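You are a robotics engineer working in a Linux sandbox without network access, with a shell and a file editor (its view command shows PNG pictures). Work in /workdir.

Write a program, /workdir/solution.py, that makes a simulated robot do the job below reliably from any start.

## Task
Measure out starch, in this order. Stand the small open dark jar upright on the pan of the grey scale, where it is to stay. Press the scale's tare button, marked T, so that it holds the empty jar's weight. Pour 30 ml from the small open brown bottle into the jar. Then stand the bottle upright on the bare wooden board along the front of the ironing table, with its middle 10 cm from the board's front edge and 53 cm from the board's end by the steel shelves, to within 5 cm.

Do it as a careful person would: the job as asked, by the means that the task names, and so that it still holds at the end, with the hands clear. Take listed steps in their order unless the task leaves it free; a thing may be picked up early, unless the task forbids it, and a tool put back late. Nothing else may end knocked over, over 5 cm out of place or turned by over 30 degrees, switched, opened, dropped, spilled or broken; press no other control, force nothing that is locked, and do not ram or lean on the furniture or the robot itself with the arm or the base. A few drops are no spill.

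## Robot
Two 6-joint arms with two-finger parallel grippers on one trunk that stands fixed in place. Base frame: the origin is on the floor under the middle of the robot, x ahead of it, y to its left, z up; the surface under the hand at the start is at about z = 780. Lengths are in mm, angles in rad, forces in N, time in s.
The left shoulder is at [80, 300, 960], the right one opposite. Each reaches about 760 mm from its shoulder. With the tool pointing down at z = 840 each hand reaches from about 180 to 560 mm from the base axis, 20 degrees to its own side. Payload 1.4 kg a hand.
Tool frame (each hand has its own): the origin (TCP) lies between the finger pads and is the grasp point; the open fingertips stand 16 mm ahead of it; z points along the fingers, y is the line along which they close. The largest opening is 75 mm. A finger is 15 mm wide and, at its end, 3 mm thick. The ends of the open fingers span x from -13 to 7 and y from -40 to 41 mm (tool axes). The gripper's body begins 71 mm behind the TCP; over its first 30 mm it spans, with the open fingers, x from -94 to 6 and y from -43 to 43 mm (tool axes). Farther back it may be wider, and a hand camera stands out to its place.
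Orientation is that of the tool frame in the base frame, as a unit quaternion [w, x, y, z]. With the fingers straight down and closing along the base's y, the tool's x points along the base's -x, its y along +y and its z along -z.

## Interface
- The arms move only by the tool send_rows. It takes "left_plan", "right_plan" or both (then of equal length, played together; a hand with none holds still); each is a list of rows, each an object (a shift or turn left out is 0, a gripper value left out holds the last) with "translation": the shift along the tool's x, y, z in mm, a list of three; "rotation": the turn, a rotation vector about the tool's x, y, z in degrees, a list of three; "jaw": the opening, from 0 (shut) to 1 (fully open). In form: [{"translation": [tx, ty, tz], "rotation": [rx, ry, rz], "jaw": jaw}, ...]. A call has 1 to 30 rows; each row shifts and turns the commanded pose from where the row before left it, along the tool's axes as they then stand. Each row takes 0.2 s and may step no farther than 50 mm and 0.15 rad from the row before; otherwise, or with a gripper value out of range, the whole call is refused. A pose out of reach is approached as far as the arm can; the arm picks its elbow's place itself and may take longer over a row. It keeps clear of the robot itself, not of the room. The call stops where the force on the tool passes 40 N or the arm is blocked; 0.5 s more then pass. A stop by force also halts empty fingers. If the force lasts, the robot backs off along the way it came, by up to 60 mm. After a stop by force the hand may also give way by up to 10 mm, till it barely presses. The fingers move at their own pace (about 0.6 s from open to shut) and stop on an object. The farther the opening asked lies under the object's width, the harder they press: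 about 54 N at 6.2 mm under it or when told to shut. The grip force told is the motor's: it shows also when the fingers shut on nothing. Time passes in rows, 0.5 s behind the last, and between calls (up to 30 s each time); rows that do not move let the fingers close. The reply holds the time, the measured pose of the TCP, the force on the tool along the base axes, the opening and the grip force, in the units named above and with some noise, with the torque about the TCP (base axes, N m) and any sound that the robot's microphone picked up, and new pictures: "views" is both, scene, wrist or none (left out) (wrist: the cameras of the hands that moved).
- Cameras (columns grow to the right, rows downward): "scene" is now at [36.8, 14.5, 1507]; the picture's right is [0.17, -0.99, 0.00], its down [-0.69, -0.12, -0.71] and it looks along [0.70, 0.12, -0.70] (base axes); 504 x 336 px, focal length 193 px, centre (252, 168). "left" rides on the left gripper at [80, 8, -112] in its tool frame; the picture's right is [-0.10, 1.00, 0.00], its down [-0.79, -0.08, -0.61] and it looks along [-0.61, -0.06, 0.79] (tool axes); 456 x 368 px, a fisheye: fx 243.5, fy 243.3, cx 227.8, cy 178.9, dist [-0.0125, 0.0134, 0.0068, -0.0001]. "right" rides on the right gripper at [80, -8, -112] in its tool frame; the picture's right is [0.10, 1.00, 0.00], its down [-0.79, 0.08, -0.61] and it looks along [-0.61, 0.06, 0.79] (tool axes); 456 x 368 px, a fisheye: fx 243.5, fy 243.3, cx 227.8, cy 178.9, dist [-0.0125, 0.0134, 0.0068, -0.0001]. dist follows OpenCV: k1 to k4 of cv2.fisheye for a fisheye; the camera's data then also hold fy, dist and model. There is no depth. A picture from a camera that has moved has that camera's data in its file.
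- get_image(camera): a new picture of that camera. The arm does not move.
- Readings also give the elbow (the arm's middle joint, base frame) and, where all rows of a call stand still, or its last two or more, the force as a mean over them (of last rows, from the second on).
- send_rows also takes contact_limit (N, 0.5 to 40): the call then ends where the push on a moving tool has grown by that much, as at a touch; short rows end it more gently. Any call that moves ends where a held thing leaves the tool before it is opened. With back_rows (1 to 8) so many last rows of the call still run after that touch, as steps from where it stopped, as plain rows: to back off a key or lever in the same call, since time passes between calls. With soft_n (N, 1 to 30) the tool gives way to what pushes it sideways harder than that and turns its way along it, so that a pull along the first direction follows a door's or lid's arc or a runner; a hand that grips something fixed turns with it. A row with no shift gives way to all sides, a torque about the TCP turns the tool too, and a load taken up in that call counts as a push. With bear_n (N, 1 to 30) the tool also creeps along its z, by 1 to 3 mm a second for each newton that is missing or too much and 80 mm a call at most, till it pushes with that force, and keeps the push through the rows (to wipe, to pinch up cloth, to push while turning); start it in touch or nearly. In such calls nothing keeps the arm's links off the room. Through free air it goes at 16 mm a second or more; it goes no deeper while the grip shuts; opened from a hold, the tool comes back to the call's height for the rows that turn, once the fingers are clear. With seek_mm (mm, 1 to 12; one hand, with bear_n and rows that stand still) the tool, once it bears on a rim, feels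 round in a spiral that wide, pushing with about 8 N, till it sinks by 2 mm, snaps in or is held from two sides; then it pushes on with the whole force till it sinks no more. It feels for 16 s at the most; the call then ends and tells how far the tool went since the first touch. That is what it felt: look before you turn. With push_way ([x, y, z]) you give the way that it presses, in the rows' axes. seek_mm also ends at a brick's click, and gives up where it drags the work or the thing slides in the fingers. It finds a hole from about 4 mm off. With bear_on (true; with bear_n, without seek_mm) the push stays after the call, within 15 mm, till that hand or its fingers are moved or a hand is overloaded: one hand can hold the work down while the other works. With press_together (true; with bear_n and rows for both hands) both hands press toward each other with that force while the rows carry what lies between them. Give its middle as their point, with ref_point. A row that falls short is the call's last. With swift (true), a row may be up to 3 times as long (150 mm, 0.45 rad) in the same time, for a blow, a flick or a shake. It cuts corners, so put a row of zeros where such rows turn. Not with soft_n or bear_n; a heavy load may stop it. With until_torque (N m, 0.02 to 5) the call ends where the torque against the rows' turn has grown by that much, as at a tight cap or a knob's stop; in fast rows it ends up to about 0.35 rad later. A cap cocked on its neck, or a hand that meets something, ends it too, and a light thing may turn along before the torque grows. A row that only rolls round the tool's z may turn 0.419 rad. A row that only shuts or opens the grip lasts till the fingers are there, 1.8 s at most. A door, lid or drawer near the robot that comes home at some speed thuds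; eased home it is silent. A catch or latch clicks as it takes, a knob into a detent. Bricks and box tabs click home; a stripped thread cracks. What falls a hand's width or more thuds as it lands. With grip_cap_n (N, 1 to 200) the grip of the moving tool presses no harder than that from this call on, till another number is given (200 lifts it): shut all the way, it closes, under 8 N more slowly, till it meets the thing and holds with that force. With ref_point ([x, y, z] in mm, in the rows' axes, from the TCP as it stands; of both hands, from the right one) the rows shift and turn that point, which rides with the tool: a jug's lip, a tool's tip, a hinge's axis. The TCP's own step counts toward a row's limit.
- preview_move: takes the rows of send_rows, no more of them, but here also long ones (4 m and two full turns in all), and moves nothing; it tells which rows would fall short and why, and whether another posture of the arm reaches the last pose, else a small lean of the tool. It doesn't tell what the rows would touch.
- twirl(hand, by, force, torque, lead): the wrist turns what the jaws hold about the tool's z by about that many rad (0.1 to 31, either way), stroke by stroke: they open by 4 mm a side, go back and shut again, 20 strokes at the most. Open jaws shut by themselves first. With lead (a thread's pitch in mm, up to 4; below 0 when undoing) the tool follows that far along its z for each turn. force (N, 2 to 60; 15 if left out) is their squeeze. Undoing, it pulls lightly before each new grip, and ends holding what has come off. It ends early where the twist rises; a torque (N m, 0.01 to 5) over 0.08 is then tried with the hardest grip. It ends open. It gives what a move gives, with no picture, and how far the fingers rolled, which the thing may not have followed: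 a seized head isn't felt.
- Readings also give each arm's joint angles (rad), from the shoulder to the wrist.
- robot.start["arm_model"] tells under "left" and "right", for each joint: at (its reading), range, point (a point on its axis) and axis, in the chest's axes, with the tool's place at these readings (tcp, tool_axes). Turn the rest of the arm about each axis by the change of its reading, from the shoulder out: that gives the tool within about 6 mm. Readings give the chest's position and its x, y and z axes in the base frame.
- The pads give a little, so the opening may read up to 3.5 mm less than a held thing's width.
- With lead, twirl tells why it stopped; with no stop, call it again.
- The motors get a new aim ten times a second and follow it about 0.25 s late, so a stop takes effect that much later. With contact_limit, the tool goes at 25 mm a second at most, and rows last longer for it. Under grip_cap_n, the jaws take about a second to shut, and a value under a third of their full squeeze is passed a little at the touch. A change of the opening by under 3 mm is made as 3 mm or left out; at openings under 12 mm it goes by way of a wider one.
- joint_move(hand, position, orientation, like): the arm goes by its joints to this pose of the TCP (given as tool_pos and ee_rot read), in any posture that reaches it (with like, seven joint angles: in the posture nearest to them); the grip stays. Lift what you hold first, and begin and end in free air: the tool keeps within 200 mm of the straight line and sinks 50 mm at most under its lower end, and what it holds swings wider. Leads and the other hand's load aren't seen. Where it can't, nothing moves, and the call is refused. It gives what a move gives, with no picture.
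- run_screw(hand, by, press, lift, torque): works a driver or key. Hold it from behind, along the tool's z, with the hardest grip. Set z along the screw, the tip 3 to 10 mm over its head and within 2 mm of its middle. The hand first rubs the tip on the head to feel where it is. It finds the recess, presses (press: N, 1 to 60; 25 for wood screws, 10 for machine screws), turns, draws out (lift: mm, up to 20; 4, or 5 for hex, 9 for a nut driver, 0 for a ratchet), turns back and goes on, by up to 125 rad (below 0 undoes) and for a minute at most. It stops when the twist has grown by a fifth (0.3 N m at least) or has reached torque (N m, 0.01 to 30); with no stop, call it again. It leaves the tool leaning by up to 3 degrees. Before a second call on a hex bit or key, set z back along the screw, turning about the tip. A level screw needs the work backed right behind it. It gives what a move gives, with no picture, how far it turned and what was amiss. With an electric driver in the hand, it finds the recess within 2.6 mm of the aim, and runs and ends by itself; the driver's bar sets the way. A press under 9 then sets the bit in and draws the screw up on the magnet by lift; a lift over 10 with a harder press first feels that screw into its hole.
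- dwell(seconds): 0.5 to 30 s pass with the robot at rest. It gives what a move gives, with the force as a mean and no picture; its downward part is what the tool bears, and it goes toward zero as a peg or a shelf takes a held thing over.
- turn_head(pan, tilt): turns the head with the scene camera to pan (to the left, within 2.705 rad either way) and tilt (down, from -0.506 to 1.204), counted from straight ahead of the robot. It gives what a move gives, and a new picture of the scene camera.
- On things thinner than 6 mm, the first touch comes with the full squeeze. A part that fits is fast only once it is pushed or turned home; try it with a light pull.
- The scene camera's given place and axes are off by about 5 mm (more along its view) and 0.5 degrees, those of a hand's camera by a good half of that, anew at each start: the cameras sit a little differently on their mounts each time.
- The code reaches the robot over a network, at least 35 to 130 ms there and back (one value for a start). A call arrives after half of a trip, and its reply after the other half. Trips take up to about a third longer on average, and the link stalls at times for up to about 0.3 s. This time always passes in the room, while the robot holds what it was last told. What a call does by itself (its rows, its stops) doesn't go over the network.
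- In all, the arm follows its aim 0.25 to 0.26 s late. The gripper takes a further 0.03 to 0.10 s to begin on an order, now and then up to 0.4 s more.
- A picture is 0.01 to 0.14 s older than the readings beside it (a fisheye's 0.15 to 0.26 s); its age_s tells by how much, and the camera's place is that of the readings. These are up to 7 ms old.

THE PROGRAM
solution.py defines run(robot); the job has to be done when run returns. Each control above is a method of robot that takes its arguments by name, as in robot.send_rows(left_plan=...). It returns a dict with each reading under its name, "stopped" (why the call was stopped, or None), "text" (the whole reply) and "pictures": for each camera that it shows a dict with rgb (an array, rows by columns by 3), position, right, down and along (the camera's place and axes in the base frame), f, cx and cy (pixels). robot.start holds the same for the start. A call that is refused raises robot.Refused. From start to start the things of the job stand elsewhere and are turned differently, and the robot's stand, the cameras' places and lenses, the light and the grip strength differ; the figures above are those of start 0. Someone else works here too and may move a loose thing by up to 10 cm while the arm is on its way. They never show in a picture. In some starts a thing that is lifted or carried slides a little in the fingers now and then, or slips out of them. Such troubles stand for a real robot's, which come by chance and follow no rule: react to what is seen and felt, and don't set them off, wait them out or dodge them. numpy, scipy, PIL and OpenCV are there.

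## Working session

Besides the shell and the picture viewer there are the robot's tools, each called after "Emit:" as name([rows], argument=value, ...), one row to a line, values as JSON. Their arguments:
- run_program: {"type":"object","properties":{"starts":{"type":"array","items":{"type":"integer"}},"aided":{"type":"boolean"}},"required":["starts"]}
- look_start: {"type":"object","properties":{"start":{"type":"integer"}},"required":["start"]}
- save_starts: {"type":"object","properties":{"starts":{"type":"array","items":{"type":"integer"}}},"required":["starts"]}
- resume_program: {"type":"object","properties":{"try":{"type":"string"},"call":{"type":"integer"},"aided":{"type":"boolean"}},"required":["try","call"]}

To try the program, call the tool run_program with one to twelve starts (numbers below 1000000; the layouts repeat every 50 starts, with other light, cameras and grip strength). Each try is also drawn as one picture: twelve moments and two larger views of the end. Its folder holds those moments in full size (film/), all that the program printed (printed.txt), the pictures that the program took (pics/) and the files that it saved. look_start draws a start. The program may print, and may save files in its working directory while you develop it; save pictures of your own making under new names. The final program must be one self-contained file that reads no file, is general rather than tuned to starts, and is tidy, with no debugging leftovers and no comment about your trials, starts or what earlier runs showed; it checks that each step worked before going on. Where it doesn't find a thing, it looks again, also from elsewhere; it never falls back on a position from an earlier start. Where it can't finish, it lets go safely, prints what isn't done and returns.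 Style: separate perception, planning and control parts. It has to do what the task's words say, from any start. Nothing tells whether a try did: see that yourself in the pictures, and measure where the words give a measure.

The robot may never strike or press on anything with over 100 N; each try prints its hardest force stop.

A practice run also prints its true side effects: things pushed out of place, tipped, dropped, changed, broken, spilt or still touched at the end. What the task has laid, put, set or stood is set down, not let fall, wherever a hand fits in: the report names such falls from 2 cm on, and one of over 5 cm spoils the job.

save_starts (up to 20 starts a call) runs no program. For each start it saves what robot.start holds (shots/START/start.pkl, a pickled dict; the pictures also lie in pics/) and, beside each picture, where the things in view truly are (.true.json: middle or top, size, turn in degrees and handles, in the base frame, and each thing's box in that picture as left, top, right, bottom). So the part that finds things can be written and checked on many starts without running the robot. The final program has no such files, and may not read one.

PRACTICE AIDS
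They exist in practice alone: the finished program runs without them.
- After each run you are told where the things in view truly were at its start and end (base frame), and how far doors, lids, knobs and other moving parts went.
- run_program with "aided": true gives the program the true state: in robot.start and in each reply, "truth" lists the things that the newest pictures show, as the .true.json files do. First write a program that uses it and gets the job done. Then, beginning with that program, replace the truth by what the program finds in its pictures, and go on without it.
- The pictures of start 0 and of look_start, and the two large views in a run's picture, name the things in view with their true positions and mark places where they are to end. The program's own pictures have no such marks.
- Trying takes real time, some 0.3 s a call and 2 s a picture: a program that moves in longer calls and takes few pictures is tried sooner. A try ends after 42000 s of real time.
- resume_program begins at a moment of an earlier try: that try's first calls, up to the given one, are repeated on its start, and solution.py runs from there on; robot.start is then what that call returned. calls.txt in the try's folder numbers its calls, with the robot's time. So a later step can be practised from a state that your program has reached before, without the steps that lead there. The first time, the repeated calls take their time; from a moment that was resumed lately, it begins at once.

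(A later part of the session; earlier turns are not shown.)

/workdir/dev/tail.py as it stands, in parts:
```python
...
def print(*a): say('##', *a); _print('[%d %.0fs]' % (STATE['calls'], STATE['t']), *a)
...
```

```bash
cd /workdir; md5sum solution.py runs/022_start30/solution.py; python3 - <<'E'
import numpy as np, glob
from PIL import Image, ImageDraw
D={30:((410,70),(390,171)),31:((360,70),(318,169)),32:((460,-30),(416,89)),33:((410,20),(370,116)),34:((460,-30),(421,79)),35:((360,70),(321,166)),36:((360,20),(321,121)),37:((460,-30),(420,73)),38:((360,20),(330,116)),39:((410,20),(390,124)),40:((410,20),(383,115)),41:((460,70),(414,150))}
print({s:round(float(np.hypot(e[0]-(b[0]-40),e[1]-(b[1]+100)))) for s,(b,e) in D.items()})
W=Image.new('RGB',(504*3,336*4))
for i,s in enumerate(D):
    f=sorted(glob.glob(f'runs/022_start{s}/pics/*_scene.png'))[-1]
    im=Image.open(f).convert('RGB'); ImageDraw.Draw(im).text((5,5),str(s),fill=(255,255,0)); W.paste(im,((i%3)*504,(i//3)*336))
W.save('v/ends22.png')
E
```

```text
12ffae683e050a4edb422e7d0976df6d  solution.py
12ffae683e050a4edb422e7d0976df6d  runs/022_start30/solution.py
{30: 20, 31: 2, 32: 19, 33: 4, 34: 9, 35: 4, 36: 1, 37: 3, 38: 11, 39: 20, 40: 14, 41: 21}
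```

View /workdir/v/ends22.png

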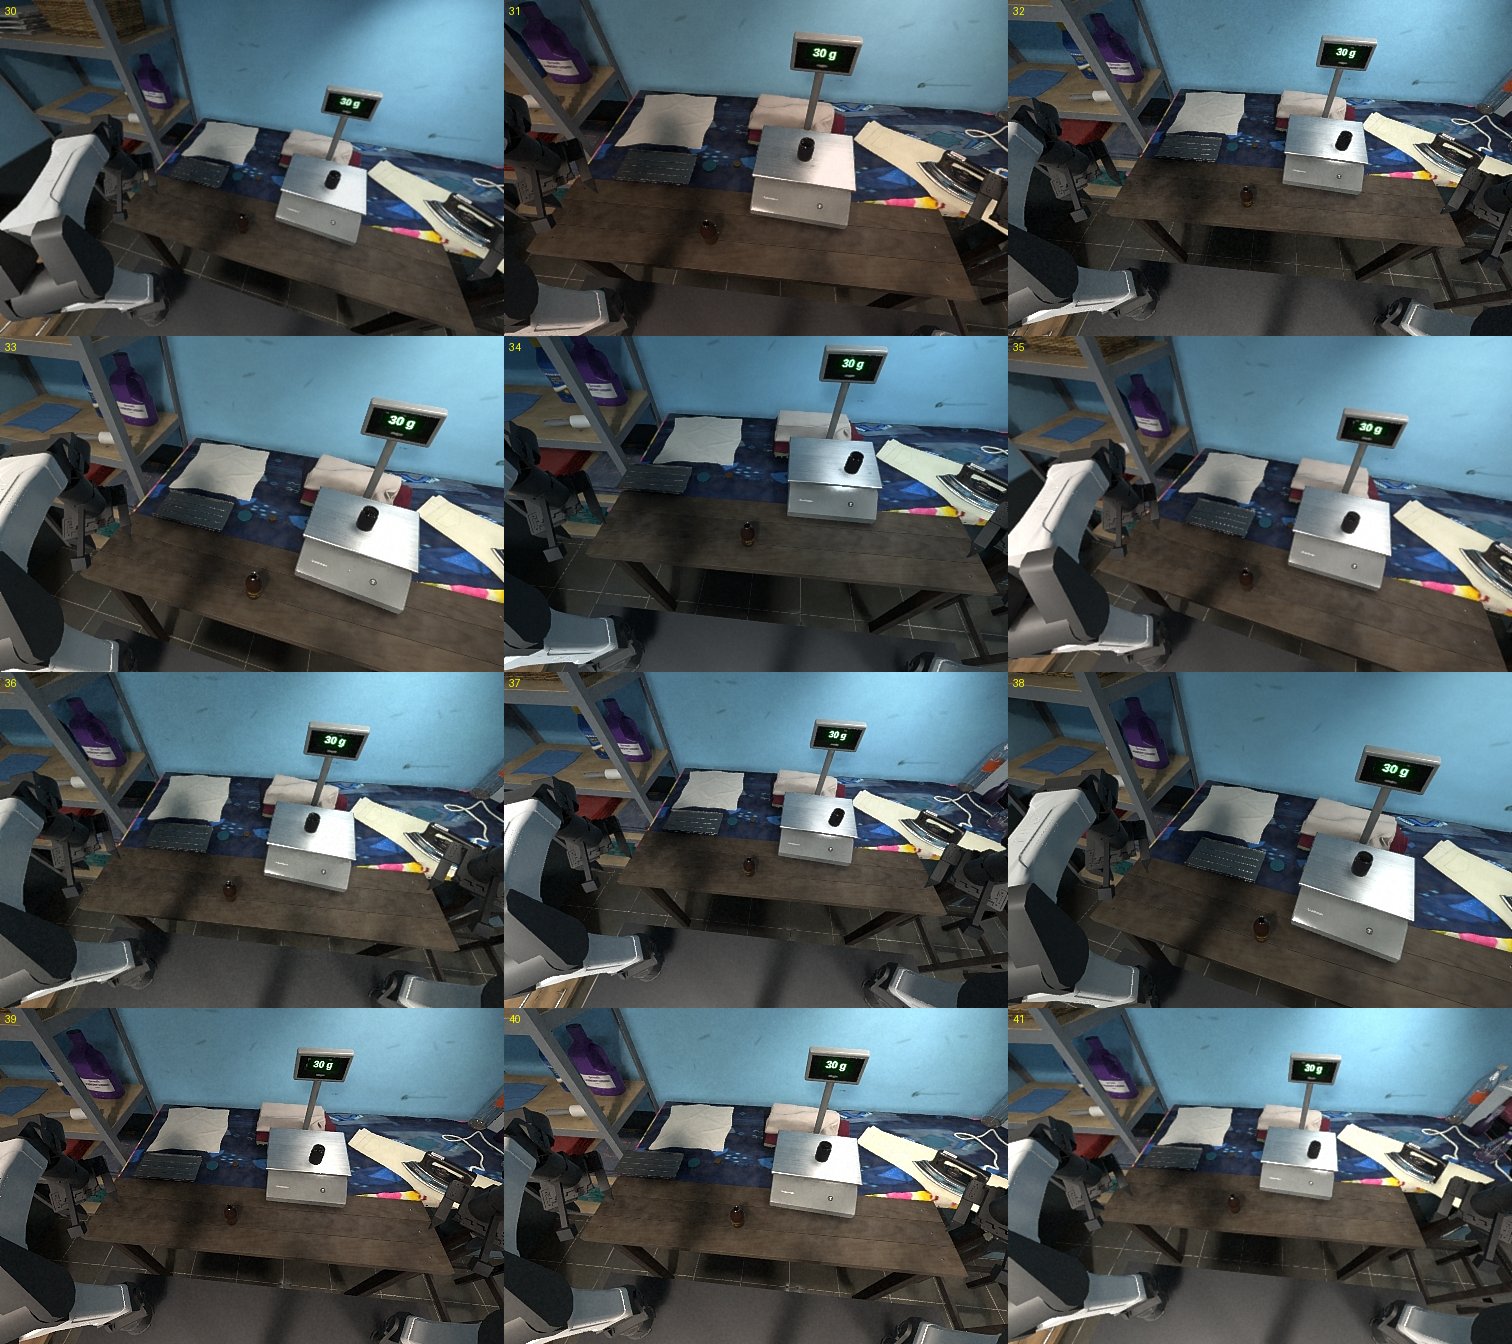

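View /workdir/runs/022_start41/film.png

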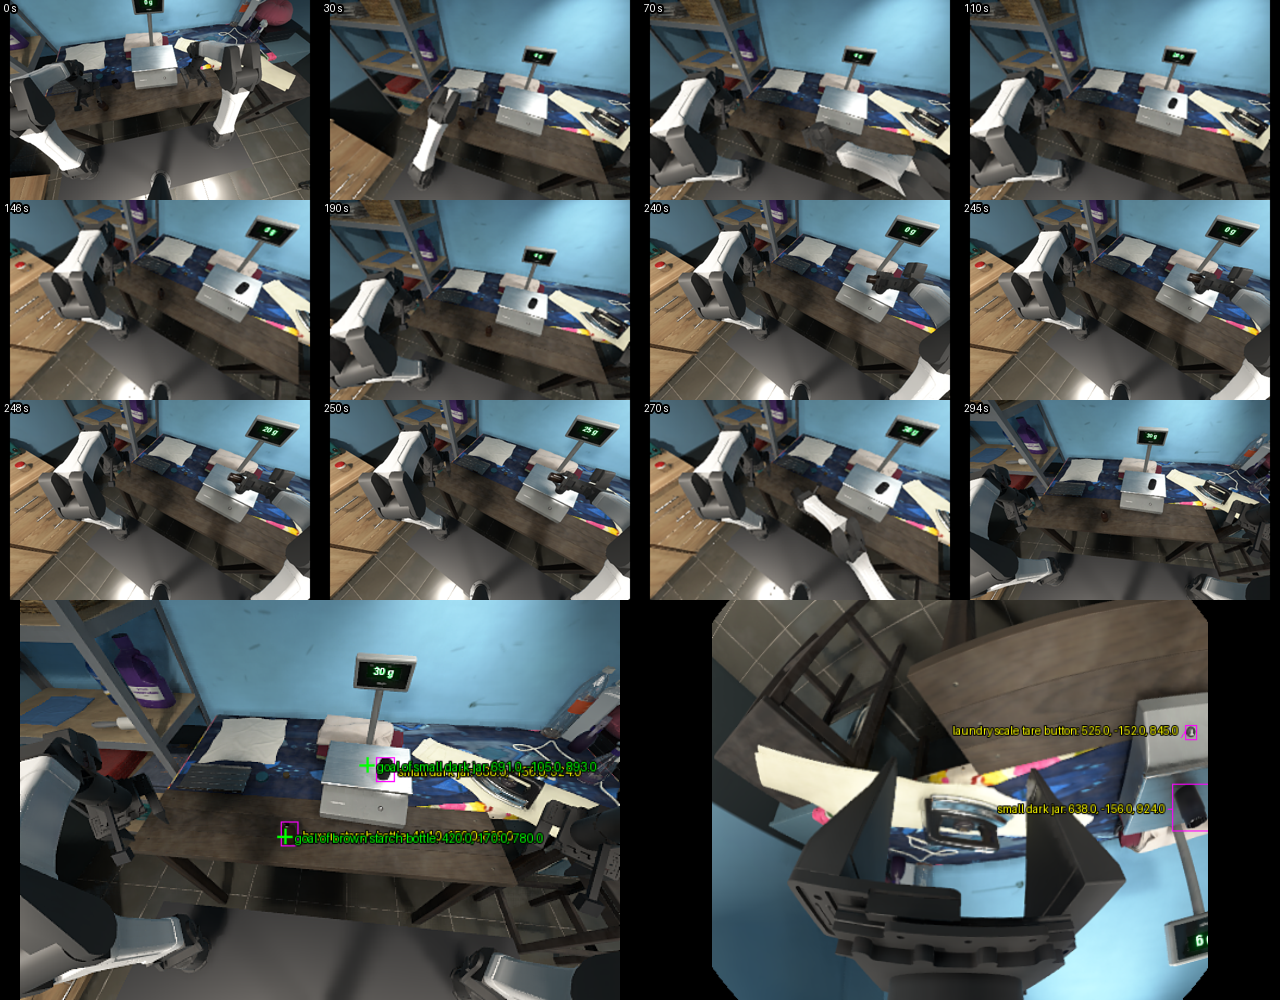

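Emit:
run_program(starts=[42,43,44,45,46,47,48,49])

```text
start 42: the program ran to its end; ended at 269 s after 148 calls; force stops 0; side effects: none; picture: runs/023_start42/film.png
truly, at the start (base frame, mm): small dark jar middle [409.0, 13.0, 814.0], turned -36.0 degrees; laundry scale pan top [641.0, -156.0, 893.0], turned -95.0 degrees; laundry scale tare button middle [475.0, -202.0, 845.0], slid to -0.0 (shut 0.0, open 2.0); brown starch bottle middle [363.0, 360.0, 829.0], turned 60.0 degrees; bare front board top [410.0, 20.0, 780.0], turned -90.0 degrees; iron rest middle [610.0, 420.0, 793.0], turned -90.0 degrees; small jar's cap middle [640.0, 230.0, 787.0], turned -90.0 degrees; laundry scale middle [617.0, -153.0, 997.0], turned -95.0 degrees; starch bottle's cap middle [660.0, 130.0, 787.0], turned -90.0 degrees
truly, at the end (base frame, mm): small dark jar middle [614.0, -173.0, 925.0], turned -32.0 degrees; laundry scale pan top [641.0, -155.0, 893.0], turned -95.0 degrees; laundry scale tare button middle [475.0, -202.0, 845.0], slid to -0.0 (shut 0.0, open 2.0); brown starch bottle middle [372.0, 114.0, 829.0], turned 33.0 degrees; bare front board top [410.0, 20.0, 780.0], turned -90.0 degrees; iron rest middle [610.0, 420.0, 793.0], turned -90.0 degrees
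truly, parts that move: laundry scale tare button slides from 0 (shut) to 2 (open) mm: -0 at the start, -0 to 2 on the way, -0 at the end
The scale shows 30 g of starch.
Done.

start 43: the program ran to its end; ended at 280 s after 159 calls; force stops 0; side effects: none; picture: runs/023_start43/film.png
truly, at the start (base frame, mm): small dark jar middle [512.0, 127.0, 814.0], turned 36.0 degrees; laundry scale pan top [641.0, -206.0, 893.0], turned -95.0 degrees; laundry scale tare button middle [475.0, -252.0, 845.0], slid to -0.0 (shut 0.0, open 2.0); brown starch bottle middle [331.0, 287.0, 829.0], turned -64.0 degrees; bare front board top [410.0, -30.0, 780.0], turned -90.0 degrees; iron rest middle [610.0, 402.0, 793.0], turned -90.0 degrees; laundry scale middle [617.0, -203.0, 997.0], turned -95.0 degrees; small jar's cap middle [640.0, 212.0, 787.0], turned -90.0 degrees; starch bottle's cap middle [660.0, 112.0, 787.0], turned -90.0 degrees
truly, at the end (base frame, mm): small dark jar middle [627.0, -210.0, 926.0], turned -1.0 degrees; laundry scale pan top [641.0, -205.0, 893.0], turned -95.0 degrees; laundry scale tare button middle [475.0, -252.0, 845.0], slid to -0.0 (shut 0.0, open 2.0); brown starch bottle middle [378.0, 78.0, 829.0], turned 159.0 degrees; bare front board top [410.0, -30.0, 780.0], turned -90.0 degrees; iron rest middle [610.0, 402.0, 793.0], turned -90.0 degrees
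truly, parts that move: laundry scale tare button slides from 0 (shut) to 2 (open) mm: -0 at the start, -0 to 2 on the way, -0 at the end
The scale shows 30 g of starch.
Done.

start 44: the program ran to its end; ended at 325 s after 179 calls; force stops 0; side effects: none; picture: runs/023_start44/film.png
truly, at the start (base frame, mm): small dark jar middle [564.0, 168.0, 814.0], turned -93.0 degrees; laundry scale pan top [691.0, -156.0, 893.0], turned -95.0 degrees; laundry scale tare button middle [525.0, -202.0, 845.0], slid to -0.0 (shut 0.0, open 2.0); brown starch bottle middle [440.0, 329.0, 829.0], turned -10.0 degrees; bare front board top [460.0, 20.0, 780.0], turned -90.0 degrees; small jar's cap middle [690.0, 259.0, 787.0], turned -90.0 degrees; iron rest middle [660.0, 449.0, 793.0], turned -90.0 degrees; laundry scale middle [667.0, -153.0, 997.0], turned -95.0 degrees; starch bottle's cap middle [710.0, 159.0, 787.0], turned -90.0 degrees
truly, at the end (base frame, mm): small dark jar middle [635.0, -206.0, 924.0], turned 108.0 degrees; laundry scale pan top [691.0, -155.0, 893.0], turned -95.0 degrees; laundry scale tare button middle [525.0, -202.0, 845.0], slid to -0.0 (shut 0.0, open 2.0); brown starch bottle middle [414.0, 131.0, 829.0], turned -41.0 degrees; bare front board top [460.0, 20.0, 780.0], turned -90.0 degrees; iron rest middle [660.0, 449.0, 793.0], turned -90.0 degrees
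truly, parts that move: laundry scale tare button slides from 0 (shut) to 2 (open) mm: -0 at the start, -0 to 2 on the way, -0 at the end
The scale shows 30 g of starch.
Done.

start 45: the program ran to its end; ended at 263 s after 149 calls; force stops 0; side effects: none; picture: runs/023_start45/film.png
truly, at the start (base frame, mm): small dark jar middle [405.0, 79.0, 814.0], turned -147.0 degrees; laundry scale pan top [698.0, -196.0, 894.0], turned -95.0 degrees; laundry scale tare button middle [533.0, -243.0, 845.0], slid to -0.0 (shut 0.0, open 2.0); brown starch bottle middle [364.0, 181.0, 829.0], turned 92.0 degrees; bare front board top [460.0, -30.0, 780.0], turned -90.0 degrees; iron rest middle [660.0, 277.0, 793.0], turned -90.0 degrees; laundry scale middle [673.0, -194.0, 997.0], turned -95.0 degrees; small jar's cap middle [690.0, 87.0, 787.0], turned -90.0 degrees; starch bottle's cap middle [710.0, -13.0, 787.0], turned -90.0 degrees
truly, at the end (base frame, mm): small dark jar middle [643.0, -237.0, 925.0], turned 138.0 degrees; laundry scale pan top [698.0, -196.0, 894.0], turned -95.0 degrees; laundry scale tare button middle [533.0, -243.0, 845.0], slid to -0.0 (shut 0.0, open 2.0); brown starch bottle middle [418.0, 81.0, 829.0], turned 82.0 degrees; bare front board top [460.0, -30.0, 780.0], turned -90.0 degrees
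truly, parts that move: laundry scale tare button slides from 0 (shut) to 2 (open) mm: -0 at the start, -0 to 2 on the way, -0 at the end
The scale shows 30 g of starch.
Done.

start 46: the program ran to its end; ended at 269 s after 150 calls; force stops 0; side effects: none; picture: runs/023_start46/film.png
truly, at the start (base frame, mm): small dark jar middle [453.0, 180.0, 814.0], turned 87.0 degrees; laundry scale pan top [672.0, -150.0, 897.0], turned -91.0 degrees; laundry scale tare button middle [511.0, -206.0, 845.0], slid to -0.0 (shut 0.0, open 2.0); brown starch bottle middle [329.0, 252.0, 829.0], turned 120.0 degrees; bare front board top [410.0, 20.0, 780.0], turned -90.0 degrees; small jar's cap middle [640.0, 374.0, 787.0], turned -90.0 degrees; starch bottle's cap middle [660.0, 274.0, 787.0], turned -90.0 degrees; laundry scale middle [644.0, -149.0, 1001.0], turned -91.0 degrees; iron rest middle [610.0, 565.0, 786.0], turned -90.0 degrees
truly, at the end (base frame, mm): small dark jar middle [621.0, -187.0, 928.0], turned 60.0 degrees; laundry scale pan top [672.0, -150.0, 897.0], turned -91.0 degrees; laundry scale tare button middle [511.0, -206.0, 845.0], slid to -0.0 (shut 0.0, open 2.0); brown starch bottle middle [378.0, 110.0, 829.0], turned -5.0 degrees; bare front board top [410.0, 20.0, 780.0], turned -90.0 degrees; iron rest middle [610.0, 565.0, 786.0], turned -90.0 degrees; small jar's cap middle [640.0, 374.0, 787.0], turned -90.0 degrees
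truly, parts that move: laundry scale tare button slides from 0 (shut) to 2 (open) mm: -0 at the start, -0 to 2 on the way, -0 at the end
The scale shows 30 g of starch.
Done.

start 47: the program ran to its end; ended at 262 s after 146 calls; force stops 0; side effects: none; picture: runs/023_start47/film.png
truly, at the start (base frame, mm): small dark jar middle [366.0, 179.0, 814.0], turned 161.0 degrees; laundry scale pan top [667.0, -152.0, 895.0], turned -93.0 degrees; laundry scale tare button middle [503.0, -204.0, 845.0], slid to -0.0 (shut 0.0, open 2.0); brown starch bottle middle [397.0, 302.0, 829.0], turned 108.0 degrees; bare front board top [410.0, 20.0, 780.0], turned -90.0 degrees; iron rest middle [610.0, 370.0, 793.0], turned -90.0 degrees; small jar's cap middle [640.0, 180.0, 787.0], turned -90.0 degrees; laundry scale middle [641.0, -151.0, 999.0], turned -93.0 degrees; starch bottle's cap middle [660.0, 80.0, 787.0], turned -90.0 degrees
truly, at the end (base frame, mm): small dark jar middle [602.0, -211.0, 926.0], turned 67.0 degrees; laundry scale pan top [667.0, -152.0, 895.0], turned -93.0 degrees; laundry scale tare button middle [503.0, -204.0, 845.0], slid to -0.0 (shut 0.0, open 2.0); brown starch bottle middle [388.0, 107.0, 829.0], turned 81.0 degrees; bare front board top [410.0, 20.0, 780.0], turned -90.0 degrees; iron rest middle [610.0, 370.0, 793.0], turned -90.0 degrees
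truly, parts that move: laundry scale tare button slides from 0 (shut) to 2 (open) mm: -0 at the start, -0 to 2 on the way, -0 at the end
The scale shows 30 g of starch.
Done.

start 48: the program ran to its end; ended at 315 s after 173 calls; force stops 0; side effects: none; picture: runs/023_start48/film.png
truly, at the start (base frame, mm): small dark jar middle [487.0, 275.0, 814.0], turned 75.0 degrees; laundry scale pan top [641.0, -106.0, 893.0], turned -95.0 degrees; laundry scale tare button middle [475.0, -152.0, 845.0], slid to -0.0 (shut 0.0, open 2.0); brown starch bottle middle [451.0, 394.0, 829.0], turned 88.0 degrees; bare front board top [410.0, 70.0, 780.0], turned -90.0 degrees; iron rest middle [610.0, 374.0, 793.0], turned -90.0 degrees; small jar's cap middle [640.0, 184.0, 787.0], turned -90.0 degrees; laundry scale middle [617.0, -103.0, 997.0], turned -95.0 degrees; starch bottle's cap middle [660.0, 84.0, 787.0], turned -90.0 degrees; iron's heat dial middle [651.0, -645.0, 838.0], turned to 0.0 degrees (shut 0.0, open 270.0); iron middle [661.0, -634.0, 840.0], turned 50.0 degrees
truly, at the end (base frame, mm): small dark jar middle [601.0, -138.0, 925.0], turned 45.0 degrees; laundry scale pan top [641.0, -105.0, 893.0], turned -95.0 degrees; laundry scale tare button middle [475.0, -152.0, 845.0], slid to -0.0 (shut 0.0, open 2.0); brown starch bottle middle [375.0, 188.0, 829.0], turned 45.0 degrees; bare front board top [410.0, 70.0, 780.0], turned -90.0 degrees; iron rest middle [610.0, 374.0, 793.0], turned -90.0 degrees
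truly, parts that move: laundry scale tare button slides from 0 (shut) to 2 (open) mm: -0 at the start, -0 to 2 on the way, -0 at the end; iron's heat dial turns from 0 (shut) to 270 (open) degrees: 0 at the start, 0 to 0 on the way, 0 at the end
The scale shows 30 g of starch.
Done.

start 49: the program ran to its end; ended at 277 s after 151 calls; force stops 0; side effects: none; picture: runs/023_start49/film.png
truly, at the start (base frame, mm): small dark jar middle [469.0, 47.0, 814.0], turned -13.0 degrees; laundry scale pan top [671.0, -205.0, 896.0], turned -92.0 degrees; laundry scale tare button middle [508.0, -259.0, 845.0], slid to -0.0 (shut 0.0, open 2.0); brown starch bottle middle [486.0, 175.0, 829.0], turned 82.0 degrees; bare front board top [410.0, -30.0, 780.0], turned -90.0 degrees; iron rest middle [610.0, 412.0, 793.0], turned -90.0 degrees; small jar's cap middle [640.0, 222.0, 787.0], turned -90.0 degrees; laundry scale middle [644.0, -204.0, 1000.0], turned -92.0 degrees; starch bottle's cap middle [660.0, 122.0, 787.0], turned -90.0 degrees
truly, at the end (base frame, mm): small dark jar middle [626.0, -256.0, 927.0], turned -21.0 degrees; laundry scale pan top [671.0, -205.0, 896.0], turned -92.0 degrees; laundry scale tare button middle [508.0, -259.0, 845.0], slid to -0.0 (shut 0.0, open 2.0); brown starch bottle middle [370.0, 79.0, 829.0], turned 46.0 degrees; bare front board top [410.0, -30.0, 780.0], turned -90.0 degrees; iron rest middle [610.0, 412.0, 793.0], turned -90.0 degrees
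truly, parts that move: laundry scale tare button slides from 0 (shut) to 2 (open) mm: -0 at the start, -0 to 2 on the way, -0 at the end
The scale shows 30 g of starch.
Done.
```

```bash
cd /workdir; md5sum solution.py runs/023_start49/solution.py; grep -n "#" solution.py | grep -v "=====" ; python3 - <<'E'
import numpy as np, glob
from PIL import Image, ImageDraw
D={42:((410,20),(372,114)),43:((410,-30),(378,78)),44:((460,20),(414,131)),45:((460,-30),(418,81)),46:((410,20),(378,110)),47:((410,20),(388,107)),48:((410,70),(375,188)),49:((410,-30),(370,79))}
print({s:round(float(np.hypot(e[0]-(b[0]-40),e[1]-(b[1]+100)))) for s,(b,e) in D.items()})
W=Image.new('RGB',(504*3,336*3))
for i,s in enumerate(D):
    f=sorted(glob.glob(f'runs/023_start{s}/pics/*_scene.png'))[-1]
    im=Image.open(f).convert('RGB'); ImageDraw.Draw(im).text((5,5),str(s),fill=(255,255,0)); W.paste(im,((i%3)*504,(i//3)*336))
W.save('v/ends23.png')
E
```

```text
12ffae683e050a4edb422e7d0976df6d  solution.py
12ffae683e050a4edb422e7d0976df6d  runs/023_start49/solution.py
25:# Geometry shared by all parts
139:# The scale's frame: origin in the middle of the pan's top, x to the back, z square to the pan.
173:# Perception
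421:# How much redder and bluer than the board's wood each vessel looks, in tone against green.
506:# The display's characters as strokes, in mm from the left end of the base line.
556:# Planning
840:# The lip is kept low over the jar's rim, as near as the bottle's shoulder allows at each tilt.
1012:# Control
1019:# Friction makes each joint trail its command by about this much, so commands lead by it.
1020:# The lead changes sides within REVERSAL of a joint's way back.
1156:# The job: look, choose the next action from what is seen, do it, and look again
1159:WANTED_GRAMS = 30  # liquid starch weighs about 1 g a millilitre
1177:    # ---- looking ----
1250:    # ---- handling ----
1312:    # ---- the steps ----
1423:    # ---- the whole ----
{42: 6, 43: 11, 44: 13, 45: 11, 46: 13, 47: 22, 48: 19, 49: 9}
```

View /workdir/v/ends23.png

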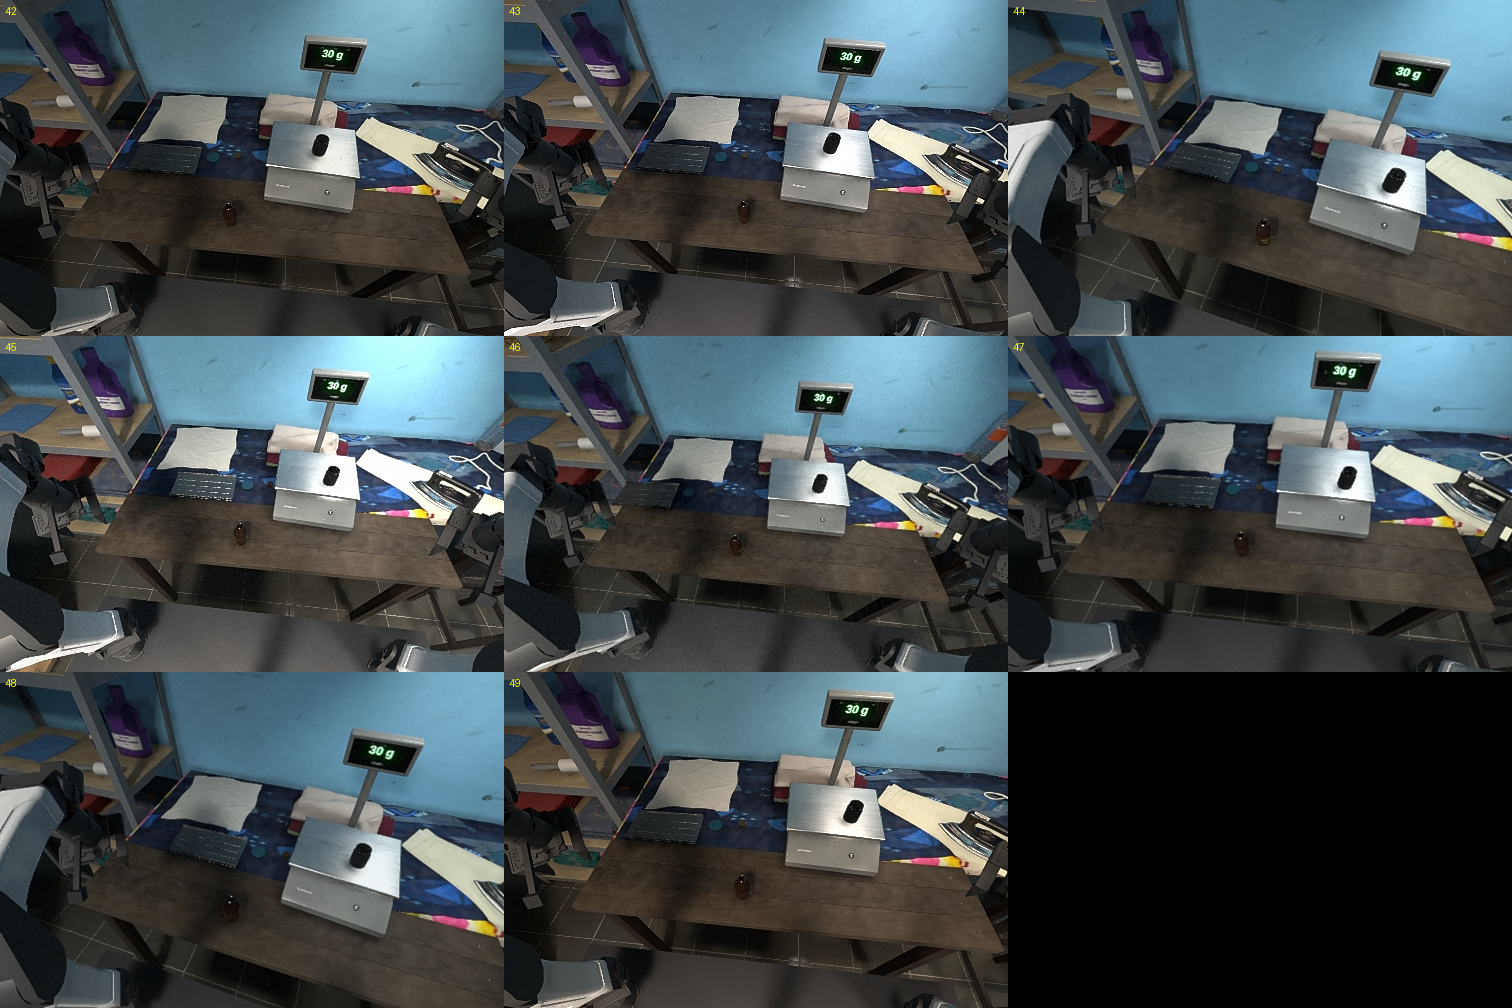

